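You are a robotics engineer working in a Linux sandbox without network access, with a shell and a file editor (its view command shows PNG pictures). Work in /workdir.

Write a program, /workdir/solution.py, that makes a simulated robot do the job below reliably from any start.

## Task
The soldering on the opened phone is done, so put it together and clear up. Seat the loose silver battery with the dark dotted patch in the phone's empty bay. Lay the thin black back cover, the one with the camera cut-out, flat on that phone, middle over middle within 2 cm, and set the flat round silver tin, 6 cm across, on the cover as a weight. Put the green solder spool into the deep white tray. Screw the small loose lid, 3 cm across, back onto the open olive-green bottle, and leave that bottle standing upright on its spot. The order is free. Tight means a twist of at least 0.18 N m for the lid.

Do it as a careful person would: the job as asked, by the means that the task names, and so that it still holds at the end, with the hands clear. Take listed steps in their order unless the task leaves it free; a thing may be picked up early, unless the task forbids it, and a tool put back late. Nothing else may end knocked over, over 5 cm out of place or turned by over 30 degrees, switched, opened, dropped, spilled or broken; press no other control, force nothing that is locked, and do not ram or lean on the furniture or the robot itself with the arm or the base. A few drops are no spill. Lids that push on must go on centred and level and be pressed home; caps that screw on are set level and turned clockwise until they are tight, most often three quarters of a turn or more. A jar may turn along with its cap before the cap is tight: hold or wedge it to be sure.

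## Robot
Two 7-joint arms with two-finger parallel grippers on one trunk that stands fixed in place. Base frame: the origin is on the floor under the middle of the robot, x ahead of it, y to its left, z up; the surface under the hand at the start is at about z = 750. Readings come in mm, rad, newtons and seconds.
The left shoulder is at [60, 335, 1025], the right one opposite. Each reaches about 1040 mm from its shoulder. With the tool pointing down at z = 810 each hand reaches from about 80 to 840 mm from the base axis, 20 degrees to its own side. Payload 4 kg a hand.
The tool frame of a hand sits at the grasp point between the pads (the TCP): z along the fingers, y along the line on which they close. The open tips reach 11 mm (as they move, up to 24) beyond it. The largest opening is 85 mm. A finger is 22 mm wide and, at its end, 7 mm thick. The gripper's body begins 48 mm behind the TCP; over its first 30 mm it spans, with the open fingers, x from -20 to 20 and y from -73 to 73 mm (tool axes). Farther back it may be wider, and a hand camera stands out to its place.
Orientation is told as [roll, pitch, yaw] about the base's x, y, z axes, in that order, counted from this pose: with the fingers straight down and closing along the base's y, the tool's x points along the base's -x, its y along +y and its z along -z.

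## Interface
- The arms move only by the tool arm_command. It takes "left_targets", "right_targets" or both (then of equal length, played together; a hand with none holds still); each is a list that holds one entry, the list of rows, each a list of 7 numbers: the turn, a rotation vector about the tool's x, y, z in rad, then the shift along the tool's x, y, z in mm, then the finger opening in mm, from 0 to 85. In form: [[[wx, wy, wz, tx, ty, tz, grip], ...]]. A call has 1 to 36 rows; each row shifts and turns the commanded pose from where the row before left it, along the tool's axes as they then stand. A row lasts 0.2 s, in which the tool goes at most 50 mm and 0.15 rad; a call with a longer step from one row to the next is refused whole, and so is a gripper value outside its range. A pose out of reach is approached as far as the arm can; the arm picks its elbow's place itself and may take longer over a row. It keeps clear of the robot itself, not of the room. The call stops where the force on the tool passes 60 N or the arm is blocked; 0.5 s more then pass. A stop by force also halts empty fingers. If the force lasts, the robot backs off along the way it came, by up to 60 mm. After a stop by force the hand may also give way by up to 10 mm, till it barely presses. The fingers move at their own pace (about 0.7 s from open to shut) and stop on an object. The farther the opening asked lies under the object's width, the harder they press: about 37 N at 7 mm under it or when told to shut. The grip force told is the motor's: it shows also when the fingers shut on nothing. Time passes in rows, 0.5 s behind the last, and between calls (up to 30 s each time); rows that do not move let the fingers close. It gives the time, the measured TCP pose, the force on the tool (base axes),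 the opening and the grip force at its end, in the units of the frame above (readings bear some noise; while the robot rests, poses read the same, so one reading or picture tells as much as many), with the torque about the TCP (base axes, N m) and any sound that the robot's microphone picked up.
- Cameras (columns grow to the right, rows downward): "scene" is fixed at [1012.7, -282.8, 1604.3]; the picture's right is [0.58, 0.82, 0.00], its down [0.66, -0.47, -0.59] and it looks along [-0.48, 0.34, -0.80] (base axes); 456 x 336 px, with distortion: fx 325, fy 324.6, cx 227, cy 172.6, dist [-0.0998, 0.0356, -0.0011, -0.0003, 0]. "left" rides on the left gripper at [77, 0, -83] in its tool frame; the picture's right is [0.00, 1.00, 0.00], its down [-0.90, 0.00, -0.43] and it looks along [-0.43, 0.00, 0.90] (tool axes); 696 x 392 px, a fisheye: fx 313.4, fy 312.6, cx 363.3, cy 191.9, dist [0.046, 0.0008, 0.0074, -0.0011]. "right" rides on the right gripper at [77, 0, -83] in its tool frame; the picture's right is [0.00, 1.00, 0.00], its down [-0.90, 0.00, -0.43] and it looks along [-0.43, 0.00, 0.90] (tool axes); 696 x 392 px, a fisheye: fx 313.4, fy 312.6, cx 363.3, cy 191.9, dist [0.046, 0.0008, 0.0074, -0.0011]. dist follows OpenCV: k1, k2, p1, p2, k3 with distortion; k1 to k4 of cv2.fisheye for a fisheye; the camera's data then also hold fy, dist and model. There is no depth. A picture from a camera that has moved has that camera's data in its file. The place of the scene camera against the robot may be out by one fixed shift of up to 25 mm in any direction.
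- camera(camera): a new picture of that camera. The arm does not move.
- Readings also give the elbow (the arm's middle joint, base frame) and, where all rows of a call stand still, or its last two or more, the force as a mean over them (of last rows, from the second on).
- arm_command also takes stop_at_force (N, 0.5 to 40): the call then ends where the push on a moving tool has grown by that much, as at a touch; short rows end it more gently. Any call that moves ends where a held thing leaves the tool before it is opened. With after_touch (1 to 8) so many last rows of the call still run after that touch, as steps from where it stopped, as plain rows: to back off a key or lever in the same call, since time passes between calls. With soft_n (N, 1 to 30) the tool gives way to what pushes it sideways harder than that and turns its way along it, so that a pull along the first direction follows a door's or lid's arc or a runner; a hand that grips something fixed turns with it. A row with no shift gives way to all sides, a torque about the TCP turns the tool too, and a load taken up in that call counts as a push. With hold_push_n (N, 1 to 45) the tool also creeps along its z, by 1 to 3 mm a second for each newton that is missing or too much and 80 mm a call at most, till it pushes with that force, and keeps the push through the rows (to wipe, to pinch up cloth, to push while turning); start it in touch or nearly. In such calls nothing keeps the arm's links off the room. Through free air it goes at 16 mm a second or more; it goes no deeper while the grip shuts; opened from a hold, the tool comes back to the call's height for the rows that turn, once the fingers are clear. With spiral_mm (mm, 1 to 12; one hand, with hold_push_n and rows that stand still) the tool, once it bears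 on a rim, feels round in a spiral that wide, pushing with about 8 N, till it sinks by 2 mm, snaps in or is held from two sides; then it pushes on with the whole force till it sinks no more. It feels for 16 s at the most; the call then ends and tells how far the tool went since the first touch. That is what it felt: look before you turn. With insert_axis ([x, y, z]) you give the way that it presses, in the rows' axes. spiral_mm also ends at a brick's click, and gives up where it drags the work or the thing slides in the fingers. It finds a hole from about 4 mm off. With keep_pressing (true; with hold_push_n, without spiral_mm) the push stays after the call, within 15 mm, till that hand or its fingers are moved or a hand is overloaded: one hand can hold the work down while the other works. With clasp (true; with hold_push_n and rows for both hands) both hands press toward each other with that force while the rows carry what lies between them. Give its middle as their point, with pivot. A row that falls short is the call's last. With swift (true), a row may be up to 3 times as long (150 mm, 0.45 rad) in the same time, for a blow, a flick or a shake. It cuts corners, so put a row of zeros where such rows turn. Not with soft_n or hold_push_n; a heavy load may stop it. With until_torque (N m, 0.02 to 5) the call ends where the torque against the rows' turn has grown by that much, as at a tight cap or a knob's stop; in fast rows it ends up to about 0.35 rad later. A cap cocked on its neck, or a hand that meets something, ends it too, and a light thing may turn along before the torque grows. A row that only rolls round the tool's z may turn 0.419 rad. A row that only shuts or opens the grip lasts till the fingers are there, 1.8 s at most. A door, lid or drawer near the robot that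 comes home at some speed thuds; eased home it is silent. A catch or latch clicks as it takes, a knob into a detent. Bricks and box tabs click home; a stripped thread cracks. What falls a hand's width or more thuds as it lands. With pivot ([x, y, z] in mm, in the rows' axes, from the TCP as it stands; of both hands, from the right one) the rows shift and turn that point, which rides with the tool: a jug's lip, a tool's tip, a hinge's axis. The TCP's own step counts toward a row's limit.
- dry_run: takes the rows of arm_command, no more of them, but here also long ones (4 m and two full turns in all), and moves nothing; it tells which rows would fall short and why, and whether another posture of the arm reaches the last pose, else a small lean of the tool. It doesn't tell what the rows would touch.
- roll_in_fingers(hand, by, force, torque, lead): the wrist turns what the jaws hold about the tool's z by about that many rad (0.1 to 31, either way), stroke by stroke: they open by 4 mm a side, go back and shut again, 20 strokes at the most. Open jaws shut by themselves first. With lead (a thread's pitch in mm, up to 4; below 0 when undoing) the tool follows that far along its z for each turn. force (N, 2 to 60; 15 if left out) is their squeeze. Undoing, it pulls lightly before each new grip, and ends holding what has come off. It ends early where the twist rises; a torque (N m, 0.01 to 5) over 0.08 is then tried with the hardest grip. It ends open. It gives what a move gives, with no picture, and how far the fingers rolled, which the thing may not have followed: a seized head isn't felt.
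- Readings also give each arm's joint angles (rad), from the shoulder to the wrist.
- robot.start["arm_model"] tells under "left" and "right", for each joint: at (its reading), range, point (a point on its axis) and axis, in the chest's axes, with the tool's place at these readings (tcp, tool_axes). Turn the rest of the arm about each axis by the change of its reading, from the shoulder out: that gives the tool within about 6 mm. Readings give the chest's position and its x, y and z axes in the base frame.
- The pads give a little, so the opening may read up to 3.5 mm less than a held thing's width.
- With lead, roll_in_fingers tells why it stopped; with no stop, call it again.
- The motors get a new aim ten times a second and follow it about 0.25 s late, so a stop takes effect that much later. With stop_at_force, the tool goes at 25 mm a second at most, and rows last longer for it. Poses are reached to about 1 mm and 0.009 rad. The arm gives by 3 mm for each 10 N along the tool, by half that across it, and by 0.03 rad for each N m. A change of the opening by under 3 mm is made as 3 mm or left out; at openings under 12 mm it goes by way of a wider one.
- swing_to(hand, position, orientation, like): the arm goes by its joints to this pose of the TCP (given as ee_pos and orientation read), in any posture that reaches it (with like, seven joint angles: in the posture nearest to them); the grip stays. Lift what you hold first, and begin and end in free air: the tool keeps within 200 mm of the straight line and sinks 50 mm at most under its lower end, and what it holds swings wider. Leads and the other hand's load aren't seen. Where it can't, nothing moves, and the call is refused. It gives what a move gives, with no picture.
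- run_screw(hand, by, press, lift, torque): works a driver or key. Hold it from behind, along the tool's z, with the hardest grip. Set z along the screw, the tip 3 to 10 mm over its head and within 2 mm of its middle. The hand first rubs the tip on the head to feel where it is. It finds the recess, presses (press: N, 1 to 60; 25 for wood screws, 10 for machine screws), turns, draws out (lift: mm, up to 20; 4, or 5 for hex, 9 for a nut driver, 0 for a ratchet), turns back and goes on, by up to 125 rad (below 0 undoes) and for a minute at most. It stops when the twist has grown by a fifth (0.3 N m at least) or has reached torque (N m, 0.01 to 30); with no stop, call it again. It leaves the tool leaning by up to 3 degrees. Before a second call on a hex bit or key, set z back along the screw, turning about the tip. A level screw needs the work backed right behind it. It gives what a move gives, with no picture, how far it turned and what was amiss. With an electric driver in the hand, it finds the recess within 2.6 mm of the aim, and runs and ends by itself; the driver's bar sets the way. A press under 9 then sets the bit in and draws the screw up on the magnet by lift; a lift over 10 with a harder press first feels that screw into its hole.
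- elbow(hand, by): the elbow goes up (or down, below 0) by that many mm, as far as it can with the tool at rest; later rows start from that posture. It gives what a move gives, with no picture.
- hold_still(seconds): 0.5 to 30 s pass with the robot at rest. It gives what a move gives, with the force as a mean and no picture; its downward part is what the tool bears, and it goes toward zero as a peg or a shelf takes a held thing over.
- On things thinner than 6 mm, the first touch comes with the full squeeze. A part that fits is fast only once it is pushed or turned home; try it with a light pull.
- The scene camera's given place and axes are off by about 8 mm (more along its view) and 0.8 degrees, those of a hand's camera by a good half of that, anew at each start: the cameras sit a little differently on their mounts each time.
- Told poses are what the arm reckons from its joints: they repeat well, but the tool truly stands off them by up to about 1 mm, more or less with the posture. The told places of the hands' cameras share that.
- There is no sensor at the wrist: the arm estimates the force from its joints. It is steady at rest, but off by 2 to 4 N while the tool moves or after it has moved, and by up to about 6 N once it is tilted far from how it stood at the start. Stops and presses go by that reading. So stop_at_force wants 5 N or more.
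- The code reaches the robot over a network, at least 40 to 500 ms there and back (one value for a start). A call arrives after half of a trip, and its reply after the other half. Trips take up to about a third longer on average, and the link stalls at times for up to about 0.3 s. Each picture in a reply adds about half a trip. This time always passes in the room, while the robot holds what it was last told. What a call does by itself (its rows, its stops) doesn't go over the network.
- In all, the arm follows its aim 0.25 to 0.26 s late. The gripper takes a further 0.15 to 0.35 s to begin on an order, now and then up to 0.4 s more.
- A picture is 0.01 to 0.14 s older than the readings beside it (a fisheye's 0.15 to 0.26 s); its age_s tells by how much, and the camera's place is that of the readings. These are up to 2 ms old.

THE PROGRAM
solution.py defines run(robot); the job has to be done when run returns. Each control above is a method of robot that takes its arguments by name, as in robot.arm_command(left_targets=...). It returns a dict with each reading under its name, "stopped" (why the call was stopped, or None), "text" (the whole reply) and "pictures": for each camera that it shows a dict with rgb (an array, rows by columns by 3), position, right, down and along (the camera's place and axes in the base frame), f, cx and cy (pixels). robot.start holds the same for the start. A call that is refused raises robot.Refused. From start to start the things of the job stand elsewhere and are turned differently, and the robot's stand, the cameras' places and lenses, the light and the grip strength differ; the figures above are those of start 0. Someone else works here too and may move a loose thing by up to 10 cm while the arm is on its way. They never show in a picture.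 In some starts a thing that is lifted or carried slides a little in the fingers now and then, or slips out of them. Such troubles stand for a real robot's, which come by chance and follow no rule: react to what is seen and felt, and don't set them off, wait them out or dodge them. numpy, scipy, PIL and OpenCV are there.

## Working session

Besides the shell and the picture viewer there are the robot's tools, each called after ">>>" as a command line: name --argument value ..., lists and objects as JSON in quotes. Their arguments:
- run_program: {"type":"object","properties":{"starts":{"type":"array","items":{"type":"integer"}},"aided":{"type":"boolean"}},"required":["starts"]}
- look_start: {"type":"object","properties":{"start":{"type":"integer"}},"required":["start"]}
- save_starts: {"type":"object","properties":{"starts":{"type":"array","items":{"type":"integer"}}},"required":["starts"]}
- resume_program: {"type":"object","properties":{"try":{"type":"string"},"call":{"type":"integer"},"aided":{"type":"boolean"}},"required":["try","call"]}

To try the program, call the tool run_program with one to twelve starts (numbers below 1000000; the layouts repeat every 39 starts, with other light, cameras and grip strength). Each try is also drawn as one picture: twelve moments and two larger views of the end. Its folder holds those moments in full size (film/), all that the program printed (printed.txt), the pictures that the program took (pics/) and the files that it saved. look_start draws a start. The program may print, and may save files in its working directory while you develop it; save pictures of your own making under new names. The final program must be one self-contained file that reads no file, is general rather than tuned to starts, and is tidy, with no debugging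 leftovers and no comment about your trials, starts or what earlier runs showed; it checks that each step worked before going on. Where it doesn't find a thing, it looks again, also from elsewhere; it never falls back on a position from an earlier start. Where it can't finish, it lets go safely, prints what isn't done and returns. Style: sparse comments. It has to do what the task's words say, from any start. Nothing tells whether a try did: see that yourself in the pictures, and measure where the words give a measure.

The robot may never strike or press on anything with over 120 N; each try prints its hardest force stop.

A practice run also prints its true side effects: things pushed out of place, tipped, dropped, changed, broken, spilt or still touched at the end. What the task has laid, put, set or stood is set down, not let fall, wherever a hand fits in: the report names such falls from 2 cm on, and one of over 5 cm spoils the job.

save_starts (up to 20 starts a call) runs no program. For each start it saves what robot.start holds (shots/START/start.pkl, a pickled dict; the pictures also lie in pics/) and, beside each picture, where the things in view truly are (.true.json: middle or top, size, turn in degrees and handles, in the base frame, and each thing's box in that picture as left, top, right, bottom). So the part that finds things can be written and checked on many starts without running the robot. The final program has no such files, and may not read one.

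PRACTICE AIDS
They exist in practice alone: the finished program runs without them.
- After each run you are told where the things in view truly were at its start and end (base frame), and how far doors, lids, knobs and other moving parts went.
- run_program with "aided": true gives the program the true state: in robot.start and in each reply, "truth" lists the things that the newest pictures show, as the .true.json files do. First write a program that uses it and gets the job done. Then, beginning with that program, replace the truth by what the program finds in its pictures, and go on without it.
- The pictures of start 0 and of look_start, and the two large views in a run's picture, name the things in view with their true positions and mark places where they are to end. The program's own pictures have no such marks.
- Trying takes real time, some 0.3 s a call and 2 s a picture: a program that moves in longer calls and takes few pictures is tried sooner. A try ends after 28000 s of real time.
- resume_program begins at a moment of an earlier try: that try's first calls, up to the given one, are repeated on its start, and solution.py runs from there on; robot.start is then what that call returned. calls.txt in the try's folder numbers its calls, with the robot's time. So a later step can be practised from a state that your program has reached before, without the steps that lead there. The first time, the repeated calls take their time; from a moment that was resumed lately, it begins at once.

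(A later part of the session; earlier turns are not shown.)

>>> run_program --starts '[4,6,7,8,9,29]' --aided true

```text
start 4: the program ran to its end; ended at 351 s after 189 calls; force stops 0; side effects: none; picture: runs/026_start4/film.png
truly, at the start (base frame, mm): phone battery middle [600.0, 280.0, 754.0], turned -90.0 degrees; phone battery bay top [424.0, -5.0, 755.0], turned -90.0 degrees; back cover middle [550.0, 103.0, 765.0], turned -85.0 degrees; opened phone middle [424.0, 13.0, 756.0], turned -90.0 degrees; alcohol pad tin middle [930.0, 275.0, 757.0], turned 63.0 degrees; solder spool middle [390.0, 275.0, 765.0], turned 128.0 degrees; white tray top [796.0, -39.0, 753.0], turned 90.0 degrees; flux bottle middle [796.0, 153.0, 791.0], turned 148.0 degrees; lamp head middle [471.0, -230.0, 1115.0], turned to -0.0 degrees (shut 0.0, open 50.0); secondary mouse button middle [455.0, 359.0, 771.0], turned to -0.0 degrees (shut 0.0, open 2.0); primary mouse button middle [456.0, 393.0, 771.0], turned to -0.0 degrees (shut 0.0, open 2.0); computer mouse middle [426.0, 376.0, 771.0], turned -91.0 degrees; mouse pad middle [506.0, 315.0, 751.0], turned -90.0 degrees; job sheet middle [514.0, 390.0, 752.0], its own corners [[455.0, 455.0, 750.0], [435.0, 352.0, 752.0], [572.0, 324.0, 752.0], [593.0, 427.0, 752.0]], 100% lying open; precision screwdriver middle [459.0, -133.0, 762.0], turned 15.0 degrees; lid middle [410.0, 150.0, 758.0], turned -90.0 degrees
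truly, at the end (base frame, mm): back cover middle [421.0, 16.0, 762.0], turned -91.0 degrees; opened phone middle [424.0, 13.0, 756.0], turned -90.0 degrees; solder spool middle [794.0, -39.0, 767.0], turned 42.0 degrees; white tray top [796.0, -39.0, 753.0], turned 90.0 degrees; flux bottle middle [798.0, 152.0, 791.0], turned 169.0 degrees; lid middle [798.0, 152.0, 831.0], turned -180.0 degrees; cleaning sponge middle [800.0, 250.0, 761.0]; desolder wick reel middle [643.0, 103.0, 766.0], turned -81.0 degrees; board holder middle [616.0, 127.0, 764.0], turned -91.0 degrees; holder jaw middle [616.0, 86.0, 767.0], slid to -0.0 (shut 0.0, open 35.0); sim card middle [619.0, 46.0, 753.0], turned -98.0 degrees; rosin pot middle [629.0, 18.0, 758.0], turned -90.0 degrees; lid middle [1000.0, 150.0, 860.0], turned -90.0 degrees; white tray middle [796.0, -39.0, 766.0], turned 90.0 degrees; alcohol bottle middle [1000.0, 150.0, 806.0], turned -90.0 degrees; lamp head middle [471.0, -230.0, 1115.0], turned to -0.0 degrees (shut 0.0, open 50.0)
truly, parts that move: lamp head turns from 0 (shut) to 50 (open) degrees: -0 at the start, -0 to -0 on the way, -0 at the end; secondary mouse button turns from 0 (shut) to 2 (open) degrees: -0 at the start, -0 to -0 on the way, -0 at the end; primary mouse button turns from 0 (shut) to 2 (open) degrees: -0 at the start, -0 to -0 on the way, -0 at the end; focus knob turns from -150 (shut) to 150 (open) degrees: -0.7 at the start, -0.7 to -0.7 on the way, -0.7 at the end; mouse wheel turns from 0 (shut) to 360 (open) degrees: -0 at the start, -0 to -0 on the way, -0 at the end; tweezers leg turns from 0 (shut) to 4 (open) degrees: -0 at the start, -0 to -0 on the way, -0 at the end; holder jaw slides from 0 (shut) to 35 (open) mm: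 -0 at the start, -0 to -0 on the way, -0 at the end; heating plate switch slides from 0 (shut) to 8 (open) mm: -0 at the start, -0 to -0 on the way, -0 at the end
cover 760.18 759.6999999999999
lid 859.4 856.1 [706.6 237.1 854.1] {}
turned 4.347
All done.
t 350.6

start 6: the program ran to its end; ended at 669 s after 364 calls; force stops 0; side effects: none; picture: runs/026_start6/film.png
truly, at the start (base frame, mm): phone battery middle [599.0, 254.0, 754.0], turned -175.0 degrees; phone battery bay top [392.0, 48.0, 756.0], turned 85.0 degrees; back cover middle [550.0, 103.0, 765.0], turned -85.0 degrees; opened phone middle [390.0, 30.0, 757.0], turned 85.0 degrees; alcohol pad tin middle [893.0, 342.0, 757.0], turned 2.0 degrees; solder spool middle [489.0, 284.0, 765.0], turned -93.0 degrees; white tray top [785.0, -75.0, 753.0], turned 67.0 degrees; flux bottle middle [875.0, 223.0, 791.0], turned 73.0 degrees; lamp head middle [471.0, -230.0, 1115.0], turned to -0.0 degrees (shut 0.0, open 50.0); mouse wheel middle [454.0, 376.0, 777.0], turned to -0.0 degrees (shut 0.0, open 360.0); secondary mouse button middle [455.0, 359.0, 771.0], turned to -0.0 degrees (shut 0.0, open 2.0); primary mouse button middle [456.0, 393.0, 771.0], turned to -0.0 degrees (shut 0.0, open 2.0); job sheet middle [514.0, 390.0, 752.0], its own corners [[455.0, 455.0, 750.0], [435.0, 352.0, 752.0], [572.0, 324.0, 752.0], [593.0, 427.0, 752.0]], 100% lying open; mouse pad middle [506.0, 315.0, 751.0], turned -90.0 degrees; computer mouse middle [426.0, 376.0, 771.0], turned -91.0 degrees; connector bracket middle [433.0, 254.0, 753.0], turned -140.0 degrees
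truly, at the end (base frame, mm): back cover middle [388.0, 31.0, 763.0], turned 85.0 degrees; opened phone middle [391.0, 28.0, 757.0], turned 85.0 degrees; solder spool middle [785.0, -75.0, 767.0], turned -83.0 degrees; white tray top [785.0, -75.0, 753.0], turned 67.0 degrees; flux bottle middle [876.0, 223.0, 791.0], turned 73.0 degrees; cleaning sponge middle [800.0, 250.0, 761.0]; lid middle [1000.0, 150.0, 860.0], turned -90.0 degrees; needle cap middle [1011.0, 297.0, 798.0], turned -90.0 degrees; alcohol bottle middle [1000.0, 150.0, 806.0], turned -90.0 degrees; needle bottle middle [1000.0, 280.0, 774.0], turned -90.0 degrees; toothbrush middle [805.0, 390.0, 758.0], turned -86.0 degrees; desolder wick reel middle [643.0, 100.0, 766.0], turned -80.0 degrees; board holder middle [615.0, 124.0, 764.0], turned -90.0 degrees; lamp head middle [471.0, -230.0, 1115.0], turned to -0.0 degrees (shut 0.0, open 50.0); small plastic cup middle [1000.0, 50.0, 770.0], turned -90.0 degrees; rosin pot middle [629.0, 18.0, 758.0], turned -90.0 degrees
truly, parts that move: lamp head turns from 0 (shut) to 50 (open) degrees: -0 at the start, -0 to -0 on the way, -0 at the end; mouse wheel turns from 0 (shut) to 360 (open) degrees: -0 at the start, -0 to -0 on the way, -0 at the end; secondary mouse button turns from 0 (shut) to 2 (open) degrees: -0 at the start, -0 to -0 on the way, -0 at the end; primary mouse button turns from 0 (shut) to 2 (open) degrees: -0 at the start, -0 to -0 on the way, -0 at the end; tweezers leg turns from 0 (shut) to 4 (open) degrees: -0 at the start, -0 to -0 on the way, -0 at the end; holder jaw slides from 0 (shut) to 35 (open) mm: -0 at the start, -0 to -0 on the way, -0 at the end; heating plate switch slides from 0 (shut) to 8 (open) mm: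 -0 at the start, -0 to -0 on the way, -0 at the end
cover 760.38 761.0
close_bottle: the left arm did not get there (out of reach)
close_bottle: the right arm did not get there (stopped in row 5 (right hand): the force on the tool changed by as much as was asked; the commanded pose now lies on the row's line, as far along as the tool got)
close_bottle: the right arm did not get there (stopped in row 4 (right hand): the force on the tool changed by as much as was asked; the commanded pose now lies on the row's line, as far along as the tool got)
close_bottle: the right arm did not get there (stopped in row 4 (right hand): the force on the tool changed by as much as was asked; the commanded pose now lies on the row's line, as far along as the tool got)
close_bottle: the right arm did not get there (stopped in row 4 (right hand): the force on the tool changed by as much as was asked; the commanded pose now lies on the row's line, as far along as the tool got)
close_bottle: the right arm did not get there (stopped in row 5 (right hand): the force on the tool changed by as much as was asked; the commanded pose now lies on the row's line, as far along as the tool got)
Not done: lid tight on the bottle
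t 668.6

start 7: the program ran to its end; ended at 513 s after 297 calls; force stops 0; side effects: glue black was pushed out of place; white tray was pushed out of place; picture: runs/026_start7/film.png
truly, at the start (base frame, mm): phone battery middle [559.0, 267.0, 754.0], turned 144.0 degrees; phone battery bay top [424.0, -5.0, 755.0], turned -90.0 degrees; back cover middle [550.0, 103.0, 765.0], turned -85.0 degrees; opened phone middle [424.0, 13.0, 756.0], turned -90.0 degrees; alcohol pad tin middle [820.0, 100.0, 757.0], turned 86.0 degrees; solder spool middle [384.0, 277.0, 765.0], turned -14.0 degrees; white tray top [729.0, -133.0, 753.0], turned -90.0 degrees; flux bottle middle [890.0, 176.0, 791.0], turned -171.0 degrees; lamp head middle [471.0, -230.0, 1115.0], turned to -0.0 degrees (shut 0.0, open 50.0); secondary mouse button middle [455.0, 359.0, 771.0], turned to -0.0 degrees (shut 0.0, open 2.0); mouse pad middle [506.0, 315.0, 751.0], turned -90.0 degrees; gooseneck lamp middle [511.0, -281.0, 947.0], turned -90.0 degrees; primary mouse button middle [456.0, 393.0, 771.0], turned to -0.0 degrees (shut 0.0, open 2.0); lid middle [410.0, 150.0, 758.0], turned -90.0 degrees; computer mouse middle [426.0, 376.0, 771.0], turned -91.0 degrees; sim card holder middle [498.0, 115.0, 755.0], turned -85.0 degrees
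truly, at the end (base frame, mm): phone battery bay top [423.0, -4.0, 755.0], turned -90.0 degrees; back cover middle [423.0, 14.0, 762.0], turned -90.0 degrees; opened phone middle [423.0, 14.0, 756.0], turned -90.0 degrees; alcohol pad tin middle [423.0, 13.0, 770.0], turned 60.0 degrees; solder spool middle [782.0, -141.0, 763.0], turned -113.0 degrees; white tray top [865.0, -173.0, 753.0], turned -106.0 degrees; flux bottle middle [891.0, 173.0, 791.0], turned 175.0 degrees; lid middle [891.0, 173.0, 831.0], turned -91.0 degrees; lid middle [1000.0, 150.0, 860.0], turned -90.0 degrees; cleaning sponge middle [800.0, 250.0, 761.0]; alcohol bottle middle [1000.0, 150.0, 806.0], turned -90.0 degrees; needle cap middle [1011.0, 297.0, 798.0], turned -90.0 degrees; needle bottle middle [1000.0, 280.0, 774.0], turned -90.0 degrees; desolder wick reel middle [651.0, 106.0, 766.0], turned -88.0 degrees; small plastic cup middle [1000.0, 50.0, 770.0], turned -90.0 degrees; board holder middle [628.0, 133.0, 764.0], turned -97.0 degrees
truly, parts that move: lamp head turns from 0 (shut) to 50 (open) degrees: -0 at the start, -0 to -0 on the way, -0 at the end; secondary mouse button turns from 0 (shut) to 2 (open) degrees: -0 at the start, -0 to -0 on the way, -0 at the end; primary mouse button turns from 0 (shut) to 2 (open) degrees: -0 at the start, -0 to -0 on the way, -0 at the end; mouse wheel turns from 0 (shut) to 360 (open) degrees: -0 at the start, -0 to -0 on the way, -0 at the end; tweezers leg turns from 0 (shut) to 4 (open) degrees: -0 at the start, -0 to -0 on the way, -0 at the end; holder jaw slides from 0 (shut) to 35 (open) mm: -0 at the start, -0 to -0 on the way, -0 at the end; heating plate switch slides from 0 (shut) to 8 (open) mm: -0 at the start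, -0 to -0 on the way, -0 at the end; fan rotor turns from 0 (shut) to 360 (open) degrees: 0 at the start, 0 to 0 on the way, 0 at the end
cover 759.88 760.0
close_bottle: the right arm did not get there (stopped in row 4 (right hand): the force on the tool changed by as much as was asked; the commanded pose now lies on the row's line, as far along as the tool got)
close_bottle: the left arm did not get there (stopped in row 2 (left hand): the held thing left the tool; the commanded pose is now the measured one)
close_bottle: the right arm did not get there (stopped in row 5 (right hand): the force on the tool changed by as much as was asked; the commanded pose now lies on the row's line, as far along as the tool got)
lid 859.6 856.6 [714.5 210.5 858.9] {}
lid 859.6 856.6 [714.1 209.3 854.4] {'spiral_mm': 5}
turned 4.347
All done.
t 512.9

start 8: the program ran to its end; ended at 397 s after 187 calls; force stops 0; side effects: none; picture: runs/026_start8/film.png
truly, at the start (base frame, mm): phone battery middle [600.0, 230.0, 754.0], turned -90.0 degrees; phone battery bay top [424.0, -55.0, 755.0], turned -90.0 degrees; back cover middle [550.0, 53.0, 765.0], turned -85.0 degrees; opened phone middle [424.0, -37.0, 756.0], turned -90.0 degrees; alcohol pad tin middle [808.0, 74.0, 757.0], turned -130.0 degrees; solder spool middle [506.0, 193.0, 765.0], turned -106.0 degrees; white tray top [807.0, -208.0, 753.0], turned -80.0 degrees; flux bottle middle [746.0, 178.0, 791.0], turned 97.0 degrees; lamp head middle [471.0, -280.0, 1115.0], turned to -0.0 degrees (shut 0.0, open 50.0); lid middle [410.0, 100.0, 758.0], turned -90.0 degrees; secondary mouse button middle [455.0, 309.0, 771.0], turned to -0.0 degrees (shut 0.0, open 2.0); computer mouse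 middle [426.0, 326.0, 771.0], turned -91.0 degrees; mouse pad middle [506.0, 265.0, 751.0], turned -90.0 degrees; primary mouse button middle [456.0, 343.0, 771.0], turned to -0.0 degrees (shut 0.0, open 2.0); gooseneck lamp middle [511.0, -331.0, 947.0], turned -90.0 degrees; opening pick middle [501.0, -104.0, 753.0], turned -123.0 degrees
truly, at the end (base frame, mm): phone battery bay top [424.0, -57.0, 755.0], turned -90.0 degrees; back cover middle [424.0, -39.0, 762.0], turned -90.0 degrees; opened phone middle [424.0, -39.0, 756.0], turned -90.0 degrees; alcohol pad tin middle [423.0, -38.0, 770.0], turned -156.0 degrees; solder spool middle [807.0, -207.0, 767.0], turned -45.0 degrees; white tray top [807.0, -208.0, 753.0], turned -80.0 degrees; flux bottle middle [747.0, 178.0, 791.0], turned 78.0 degrees; lid middle [747.0, 178.0, 831.0], turned 117.0 degrees; cleaning sponge middle [800.0, 200.0, 761.0]; desolder wick reel middle [643.0, 50.0, 766.0], turned -80.0 degrees; board holder middle [615.0, 74.0, 764.0], turned -90.0 degrees; holder jaw middle [615.0, 33.0, 767.0], slid to -0.0 (shut 0.0, open 35.0); toothbrush middle [805.0, 340.0, 758.0], turned -86.0 degrees; mouse pad middle [506.0, 265.0, 751.0], turned -90.0 degrees; sim card middle [618.0, -4.0, 753.0], turned -98.0 degrees; phone case middle [512.0, 56.0, 758.0], turned -85.0 degrees
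truly, parts that move: lamp head turns from 0 (shut) to 50 (open) degrees: -0 at the start, -0 to -0 on the way, -0 at the end; secondary mouse button turns from 0 (shut) to 2 (open) degrees: -0 at the start, -0 to -0 on the way, -0 at the end; primary mouse button turns from 0 (shut) to 2 (open) degrees: -0 at the start, -0 to -0 on the way, -0 at the end; mouse wheel turns from 0 (shut) to 360 (open) degrees: -0 at the start, -0 to -0 on the way, -0 at the end; holder jaw slides from 0 (shut) to 35 (open) mm: -0 at the start, -0 to -0 on the way, -0 at the end; heating plate switch slides from 0 (shut) to 8 (open) mm: -0 at the start, -0 to -0 on the way, -0 at the end; fan switch slides from 0 (shut) to 6 (open) mm: -0 at the start, -0 to -0 on the way, -0 at the end; tweezers leg turns from 0 (shut) to 4 (open) degrees: -0 at the start, -0 to -0 on the way, -0 at the end
cover 759.5799999999999 760.0
lid 860.2 856.9 [702.4 271.6 854.6] {}
turned 4.364000000000001
All done.
t 396.7

start 9: the program ran to its end; ended at 381 s after 188 calls; force stops 0; side effects: none; picture: runs/026_start9/film.png
truly, at the start (base frame, mm): phone battery middle [600.0, 180.0, 754.0], turned -90.0 degrees; phone battery bay top [424.0, -105.0, 755.0], turned -90.0 degrees; back cover middle [550.0, 3.0, 765.0], turned -85.0 degrees; opened phone middle [424.0, -87.0, 756.0], turned -90.0 degrees; alcohol pad tin middle [840.0, -54.0, 757.0], turned 91.0 degrees; solder spool middle [515.0, 178.0, 765.0], turned -117.0 degrees; white tray top [729.0, -233.0, 753.0], turned -90.0 degrees; flux bottle middle [881.0, -132.0, 791.0], turned 18.0 degrees; lamp head middle [471.0, -330.0, 1115.0], turned to -0.0 degrees (shut 0.0, open 50.0); gooseneck lamp middle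 [511.0, -381.0, 947.0], turned -90.0 degrees; crumpled tissue middle [554.0, -172.0, 763.0]; fan rotor middle [543.0, -308.0, 782.0], turned to 0.0 degrees (shut 0.0, open 360.0); precision screwdriver middle [459.0, -233.0, 762.0], turned 15.0 degrees; tweezers leg middle [478.0, -225.0, 755.0], turned to -0.0 degrees (shut 0.0, open 4.0); tweezers middle [470.0, -228.0, 755.0], turned -130.0 degrees; opening pick middle [501.0, -154.0, 753.0], turned -123.0 degrees
truly, at the end (base frame, mm): phone battery bay top [424.0, -105.0, 755.0], turned -90.0 degrees; back cover middle [424.0, -87.0, 762.0], turned -90.0 degrees; opened phone middle [424.0, -87.0, 756.0], turned -90.0 degrees; alcohol pad tin middle [426.0, -86.0, 770.0], turned 68.0 degrees; solder spool middle [729.0, -232.0, 767.0], turned -89.0 degrees; white tray top [729.0, -233.0, 753.0], turned -90.0 degrees; flux bottle middle [883.0, -133.0, 791.0], turned 19.0 degrees; lid middle [883.0, -133.0, 831.0], turned 132.0 degrees; eject pin middle [900.0, -231.0, 753.0], turned -90.0 degrees; big plastic cup middle [1000.0, -150.0, 785.0], turned -90.0 degrees; white tray middle [729.0, -233.0, 766.0], turned -90.0 degrees; lid middle [1000.0, 50.0, 860.0], turned -90.0 degrees; small plastic cup middle [1000.0, -50.0, 770.0], turned -90.0 degrees; cap of the black glue tube middle [636.0, -159.0, 770.0], turned 26.0 degrees; alcohol bottle middle [1000.0, 50.0, 806.0], turned -90.0 degrees; desolder wick reel middle [642.0, 0.0, 766.0], turned -80.0 degrees
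truly, parts that move: lamp head turns from 0 (shut) to 50 (open) degrees: -0 at the start, -0 to -0 on the way, -0 at the end; fan rotor turns from 0 (shut) to 360 (open) degrees: 0 at the start, 0 to 0 on the way, 0 at the end; tweezers leg turns from 0 (shut) to 4 (open) degrees: -0 at the start, -0 to -0 on the way, -0 at the end; secondary mouse button turns from 0 (shut) to 2 (open) degrees: -0 at the start, -0 to -0 on the way, -0 at the end; mouse wheel turns from 0 (shut) to 360 (open) degrees: -0 at the start, -0 to -0 on the way, -0 at the end; primary mouse button turns from 0 (shut) to 2 (open) degrees: -0 at the start, -0 to -0 on the way, -0 at the end; holder jaw slides from 0 (shut) to 35 (open) mm: -0 at the start, -0 to -0 on the way, -0 at the end; heating plate switch slides from 0 (shut) to 8 (open) mm: -0 at the start, -0 to -0 on the way, -0 at the end
cover 759.5799999999999 759.6999999999999
lid 860.6 858.0 [702.4 216.4 860.3] {}
lid 860.6 858.0 [704.1 213.3 856.2] {'spiral_mm': 5}
turned 4.346000000000001
All done.
t 381.4

start 29: the program ran to its end; ended at 400 s after 211 calls; force stops 0; side effects: none; picture: runs/026_start29/film.png
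truly, at the start (base frame, mm): phone battery middle [550.0, 180.0, 754.0], turned -90.0 degrees; phone battery bay top [374.0, -105.0, 755.0], turned -90.0 degrees; back cover middle [500.0, 3.0, 765.0], turned -85.0 degrees; opened phone middle [374.0, -87.0, 756.0], turned -90.0 degrees; alcohol pad tin middle [710.0, -72.0, 757.0], turned -99.0 degrees; solder spool middle [463.0, 143.0, 765.0], turned 2.0 degrees; white tray top [696.0, -236.0, 753.0], turned 85.0 degrees; flux bottle middle [800.0, -27.0, 791.0], turned -53.0 degrees; gooseneck lamp middle [461.0, -381.0, 947.0], turned -90.0 degrees; fan rotor middle [493.0, -308.0, 782.0], turned to 0.0 degrees (shut 0.0, open 360.0); lamp switch middle [484.0, -381.0, 800.0], slid to -0.0 (shut 0.0, open 6.0); small cooling fan middle [501.0, -307.0, 770.0], turned -91.0 degrees; cap of the white glue tube middle [552.0, -278.0, 767.0], turned -150.0 degrees; screwdriver swivel cap middle [421.0, -294.0, 760.0], turned to -7.6 degrees (shut 0.0, open 360.0); precision screwdriver middle [409.0, -233.0, 762.0], turned 15.0 degrees; tweezers leg middle [428.0, -225.0, 755.0], turned to -0.0 degrees (shut 0.0, open 4.0)
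truly, at the end (base frame, mm): back cover middle [374.0, -87.0, 762.0], turned -90.0 degrees; opened phone middle [374.0, -87.0, 756.0], turned -90.0 degrees; solder spool middle [696.0, -235.0, 767.0], turned 46.0 degrees; white tray top [696.0, -236.0, 753.0], turned 85.0 degrees; flux bottle middle [801.0, -28.0, 791.0], turned -48.0 degrees; lid middle [801.0, -28.0, 831.0], turned 122.0 degrees; lid middle [950.0, 50.0, 860.0], turned -90.0 degrees; desolder wick reel middle [592.0, 0.0, 766.0], turned -80.0 degrees; cleaning sponge middle [750.0, 150.0, 761.0]; alcohol bottle middle [950.0, 50.0, 806.0], turned -90.0 degrees; board holder middle [565.0, 24.0, 764.0], turned -90.0 degrees; rosin pot middle [579.0, -82.0, 758.0], turned -90.0 degrees; sim card middle [568.0, -54.0, 753.0], turned -98.0 degrees; small plastic cup middle [950.0, -50.0, 770.0], turned -90.0 degrees; cap of the black glue tube middle [586.0, -159.0, 770.0], turned 26.0 degrees; big plastic cup middle [950.0, -150.0, 785.0], turned -90.0 degrees
truly, parts that move: fan rotor turns from 0 (shut) to 360 (open) degrees: 0 at the start, 0 to 0 on the way, 0 at the end; lamp switch slides from 0 (shut) to 6 (open) mm: -0 at the start, -0 to -0 on the way, -0 at the end; screwdriver swivel cap turns from 0 (shut) to 360 (open) degrees: -7.6 at the start, -7.6 to -7.6 on the way, -7.6 at the end; tweezers leg turns from 0 (shut) to 4 (open) degrees: -0 at the start, -0 to -0 on the way, -0 at the end; mouse wheel turns from 0 (shut) to 360 (open) degrees: -0 at the start, -0 to -0 on the way, -0 at the end; secondary mouse button turns from 0 (shut) to 2 (open) degrees: -0 at the start, -0 to -0 on the way, -0 at the end; primary mouse button turns from 0 (shut) to 2 (open) degrees: -0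 at the start, -0 to -0 on the way, -0 at the end; heating plate switch slides from 0 (shut) to 8 (open) mm: -0 at the start, -0 to -0 on the way, -0 at the end
cover 760.28 760.0
weigh_cover: the left arm did not get there (stopped in row 6 (left hand): the held thing left the tool; the commanded pose is now the measured one)
lid 860.9 857.6 [651.2 211.9 859. ] {}
lid 860.9 857.6 [654.9 216.5 855.5] {'spiral_mm': 5}
turned 4.364000000000001
All done.
t 400.4
```

```bash
cd /workdir; grep -n "=====\|!!!!!\|SOUND" runs/026_start6/trace.txt | cut -c1-220; awk '/===== close_bottle/{f=1} f' runs/026_start6/trace.txt | head -90 | cut -c1-230
```

```text
1:===== prepare
30:===== stow_spool
52:===== seat_battery
108:===== lay_cover
129:===== weigh_cover
152:===== close_bottle
196:!!!!! let_go the left arm did not get there (out of reach)
234:!!!!! let_go the right arm did not get there (stopped in row 5 (right hand): the force on the tool changed by as much as was asked; the commanded pose now lies on the row's line, as far along as the tool got)
276:!!!!! let_go the right arm did not get there (stopped in row 4 (right hand): the force on the tool changed by as much as was asked; the commanded pose now lies on the row's line, as far along as the tool got)
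318:!!!!! let_go the right arm did not get there (stopped in row 4 (right hand): the force on the tool changed by as much as was asked; the commanded pose now lies on the row's line, as far along as the tool got)
360:!!!!! let_go the right arm did not get there (stopped in row 4 (right hand): the force on the tool changed by as much as was asked; the commanded pose now lies on the row's line, as far along as the tool got)
402:!!!!! let_go the right arm did not get there (stopped in row 5 (right hand): the force on the tool changed by as much as was asked; the commanded pose now lies on the row's line, as far along as the tool got)
415:===== return_bottle
===== close_bottle
120 t245 l go<fly<look_round [355.1, 41.8, 894.8] F [-2.0, 0.7, 2.4] g 78.8 q    
121 t247 l go<fly<look_round [571.0, 142.2, 926.1] F [-2.8, 0.8, 1.4] g 85.3 q    
122 t249 l go<fly<look_round [570.4, 142.1, 926.7] F [-2.8, 1.2, 1.4] g 85.3 q    
123   pic ['look_round', 'work_spot']
124 t252 l go<fly<look_round [604.7, 312.8, 927.0] F [-0.7, -0.8, 3.4] g 85.3 q    
125 t254 l go<fly<look_round [605.2, 314.4, 926.9] F [-0.8, -0.9, 2.7] g 85.3 q    
126   pic ['look_round', 'work_spot']
127 t257 l go<fly<visit [820.9, 232.0, 896.5] F [-0.4, 1.3, 2.9] g 85.3 q    
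128 t259 l go<fly<visit [820.8, 231.5, 837.5] F [-1.4, 1.8, 2.8] g 85.3 q    
129   pic ['visit', 'pick']
     LOC bottle 1 0.98 [874.8 224.1] 0.0 z833.0  err [-0.2  1.1] 0.0 ztrue [750.0, 833.0] tilt 0 
130   pic ['close_in', 'pick']
     LOC bottle 1 0.98 [874.8 224.1] 0.0 z833.0  err [-0.2  1.1] 0.0 ztrue [750.0, 833.0] tilt 0 
131 t262 l go<close_in<pick [838.9, 229.8, 822.8] F [-2.9, 1.5, 1.9] g 85.3 q    
132   pic ['close_in', 'pick']
     LOC bottle 1 0.98 [874.8 224.1] 0.0 z833.0  err [-0.2  1.1] 0.0 ztrue [750.0, 833.0] tilt 0 
133 t264 l go<close_in<pick [856.7, 227.0, 807.4] F [-1.7, 4.2, 3.1] g 85.3 q    
134   pic ['close_in', 'pick']
     LOC bottle 1 0.98 [875.  224.1] 0.0 z833.0  err [0.  1.1] 0.0 ztrue [750.0, 833.0] tilt 0 
135 t266 l go<close_in<pick [873.8, 225.4, 793.0] F [-1.5, 3.2, 1.4] g 85.3 q    
136 t268 l set_grip<pick<move_bottle [873.9, 224.7, 793.2] F [-1.7, 3.0, 1.8] g 50.8 q    
137 t269 l go<carry<move_bottle [873.2, 225.5, 835.0] F [-2.1, 1.7, 1.0] g 50.8 q    
138 t271 l go<carry<move_bottle [709.3, 218.6, 834.3] F [-2.0, 1.9, 1.0] g 50.8 q    
139 t272 l go<set_down<move_bottle [708.5, 218.0, 823.8] F [-2.4, 2.5, 1.6] g 50.8 q    
140 t276 l touch<set_down<move_bottle [709.8, 218.6, 793.2] F [-2.4, 2.8, 5.1] g 50.8 q  stopped in row 15 (left hand): the force on the tool changed by as muc  
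141 t278 l set_grip<set_down<move_bottle [709.8, 218.7, 793.2] F [-2.3, 2.7, 4.8] g 60.1 q    
142 t279 l go<draw_back<set_down [656.2, 227.8, 838.4] F [-1.1, 3.2, 1.5] g 60.1 q    
143 t281 l go<draw_back<set_down [656.3, 227.4, 838.2] F [-1.1, 3.1, 1.5] g 85.3 q    
144   pic ['check_place', 'move_bottle']
     LOC bottle 1 0.94 [711.4 218.8] 0.0 z833.0  err [0.4 0.8] 0.0 ztrue [750.0, 833.0] tilt 0 
145 t283 l go<fly<visit [655.3, 227.4, 894.7] F [-1.7, 1.6, 2.0] g 85.3 q    
146 t288 l go<fly<visit [408.1, 152.3, 894.7] F [0.2, -0.9, 1.6] g 47.9 q    
147 t289 l go<fly<visit [408.3, 151.7, 847.6] F [-0.9, -0.3, 0.8] g 47.9 q    
148   pic ['visit', 'pick']
     LOC lid 1 0.98 [409.  151.5] 0.0 z762.5  err [-1.   1.5] 0.0 ztrue [752.0, 763.0] tilt 0 
149 t291 l go<pick<start_lid [407.2, 153.2, 801.7] F [-0.5, -1.1, 1.2] g 47.9 q    
150 t292 l touch<pick<start_lid [407.0, 153.9, 790.9] F [0.0, -1.2, 1.9] g 47.9 q    
151 t295 l touch<pick<start_lid [406.8, 156.3, 780.9] F [0.5, -0.8, 2.7] g 47.9 q    
152 t298 l touch<pick<start_lid [406.2, 157.4, 774.0] F [-0.1, -1.8, 3.4] g 47.9 q  stopped in row 12 (left hand): the force on the tool changed by as muc  
153 t299 l go<pick<start_lid [406.5, 157.8, 775.4] F [0.0, -1.0, 3.5] g 47.9 q    
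154 t301 l set_grip<pick<start_lid [407.0, 157.4, 776.1] F [2.1, -1.6, 5.3] g 32.0 q    
155 t302 l go<carry<start_lid [407.0, 157.7, 817.4] F [0.7, 0.1, 0.3] g 32.0 q    
156 t303 l go<carry<start_lid [454.2, 199.5, 817.9] F [-0.8, -0.1, 1.0] g 32.0 q    
!!!!! let_go the left arm did not get there (out of reach)
157 t304 l go<carry<let_go [454.2, 199.2, 818.0] F [-0.9, -0.1, 0.9] g 32.0 q    
158 t307 l go<carry<let_go [409.0, 151.6, 817.6] F [-1.2, 0.5, 0.5] g 32.0 q    
159 t308 l go<set_down<let_go [409.3, 151.1, 806.2] F [-0.6, 0.7, 1.5] g 32.0 q    
160 t311 l touch<set_down<let_go [409.1, 151.0, 777.7] F [-0.3, 0.8, 2.4] g 32.0 q  stopped in row 13 (left hand): the force on the tool changed by as muc  
161 t313 l set_grip<set_down<let_go [409.1, 151.0, 777.7] F [-0.2, 0.4, 1.5] g 39.6 q    
162 t315 l go<draw_back<set_down [409.3, 151.5, 847.8] F [-0.2, -0.5, 1.2] g 39.6 q    
163 t316 l go<draw_back<set_down [409.0, 152.0, 847.3] F [-0.1, -0.7, 1.7] g 48.2 q    
164 t318 l go<fly<visit [409.7, 152.6, 894.9] F [-0.9, 0.2, 0.5] g 48.2 q    
165 t320 l go<fly<visit [636.1, 246.0, 894.2] F [-1.2, 0.1, 2.3] g 48.2 q    
166 t332 l swing<fly<visit [676.3, 260.5, 935.2] F [0.3, -0.4, 2.1] g 48.2 q [0.2, 0.8, 0.3, 0.9, -0.2, 1.4, 0.9]   
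167 t333 l go<fly<visit [675.5, 260.9, 882.4] F [-1.0, -0.3, 1.4] g 48.2 q    
168   pic ['visit', 'over_bottle']
     LOC bottle 1 0.98 [710.4 219. ] 0.0 z833.0  err [-0.6  1. ] 0.0 ztrue [750.0, 833.0] tilt 0 
169 t335 l go<fly<visit [674.4, 261.4, 895.0] F [-1.2, -0.5, 1.8] g 48.2 q    
170 t337 l go<fly<visit [407.8, 152.2, 895.0] F [0.1, -0.4, 2.4] g 48.2 q    
171 t338 l go<fly<visit [408.0, 152.5, 849.5] F [-1.0, 0.2, 3.1] g 48.2 q    
172   pic ['visit', 'pick']
     LOC lid 1 0.98 [413.9 147. ] 0.0 z764.1  err [-1.1  0. ] 0.0 ztrue [752.0, 763.0] tilt 0 
173 t340 l go<pick<start_lid [412.9, 148.3, 792.6] F [0.7, -1.5, 0.4] g 48.2 q    
174 t343 l touch<pick<start_lid [413.5, 147.8, 773.8] F [-0.6, -1.6, 2.2] g 48.2 q  stopped in row 11 (left hand): the force on the tool changed by as muc  
175 t344 l go<pick<start_lid [413.8, 147.0, 778.2] F [-0.1, -1.8, 0.6] g 48.2 q    
176 t346 l set_grip<pick<start_lid [413.8, 147.0, 778.1] F [-0.1, -1.8, 0.6] g 31.3 q    
177 t347 l go<carry<start_lid [413.6, 147.1, 818.8] F [-0.6, -1.7, -0.3] g 31.3 q    
178 t350 l go<carry<start_lid [613.4, 333.2, 818.6] F [-0.3, -0.2, 0.6] g 31.3 q    
179 t351 l go<start_lid<close_bottle [612.4, 332.5, 894.4] F [-0.3, -0.2, -0.6] g 31.3 q    
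180 t356 r swing<steady_bottle<start_lid [630.3, 150.4, 952.0] F [3.1, 0.3, -0.6] g 30.2 q [0.7, 0.8, -0.0, 1.9, 0.0, -0.8, 0.0]   
181 t358 r go<steady_bottle<start_lid [651.7, 170.5, 814.2] F [2.0, 0.9, -1.6] g 85.0 q    
182 t359 l go<steady_bottle<start_lid [674.2, 260.6, 895.0] F [-0.1, 0.6, 2.4] g 31.3 q    
183   pic ['close_in', 'steady_bottle']
     LOC bottle 1 0.97 [710.1 219. ] 0.0 z833.0  err [-0.9  1. ] 0.0 ztrue [750.0, 833.0] tilt 0 
184 t362 r go<close_in<steady_bottle [669.9, 185.6, 808.5] F [3.1, -1.6, 0.4] g 85.0 q    
185   pic ['close_in', 'steady_bottle']
     LOC bottle 1 0.98 [710.1 219. ] 0.0 z833.0  err [-0.9  1. ] 0.0 ztrue [750.0, 833.0] tilt 0 
186 t364 r go<close_in<steady_bottle [686.5, 200.0, 802.3] F [2.8, 0.3, -1.9] g 85.0 q    
187   pic ['close_in', 'steady_bottle']
     LOC bottle 1 0.98 [710.1 219. ] 0.0 z833.0  err [-0.9  1. ] 0.0 ztrue [750.0, 833.0] tilt 0 
188 t366 r go<close_in<steady_bottle [697.3, 209.3, 801.3] F [4.1, 0.3, 2.8] g 85.0 q  stopped in row 5 (right hand): the force on the tool changed by as muc  
!!!!! let_go the right arm did not get there (stopped in row 5 (right hand): the force on the tool changed by as much as was asked; the commanded pose now lies on the row's line, as far along as the tool got)
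189 t367 l go<release_bottle<let_go [673.7, 260.5, 905.8] F [-0.1, -0.9, 1.9] g 31.3 q    
190 t368 l go<release_bottle<let_go [612.1, 332.6, 905.4] F [-0.5, -0.5, 1.2] g 31.3 q    
191 t369 r set_grip<release_bottle<let_go [697.3, 209.5, 801.7] F [2.8, -0.9, 3.4] g 85.0 q    
192 t372 r go<release_bottle<let_go [640.4, 160.8, 948.0] F [3.6, -0.3, -0.3] g 85.0 q    
193 t376 r swing<park_right<release_bottle [729.7, -190.1, 1240.5] F [3.0, -0.9, -1.1] g 85.0 q [0.2, 0.2, -0.1, 1.5, 0.0, 0.3, 0.0]   
194 t378 l go<carry<let_go [611.8, 332.8, 818.8] F [0.1, 0.1, 1.0] g 31.3 q    
195 t382 l go<carry<let_go [408.6, 151.6, 819.0] F [0.7, -0.3, 0.4] g 31.3 q    
```

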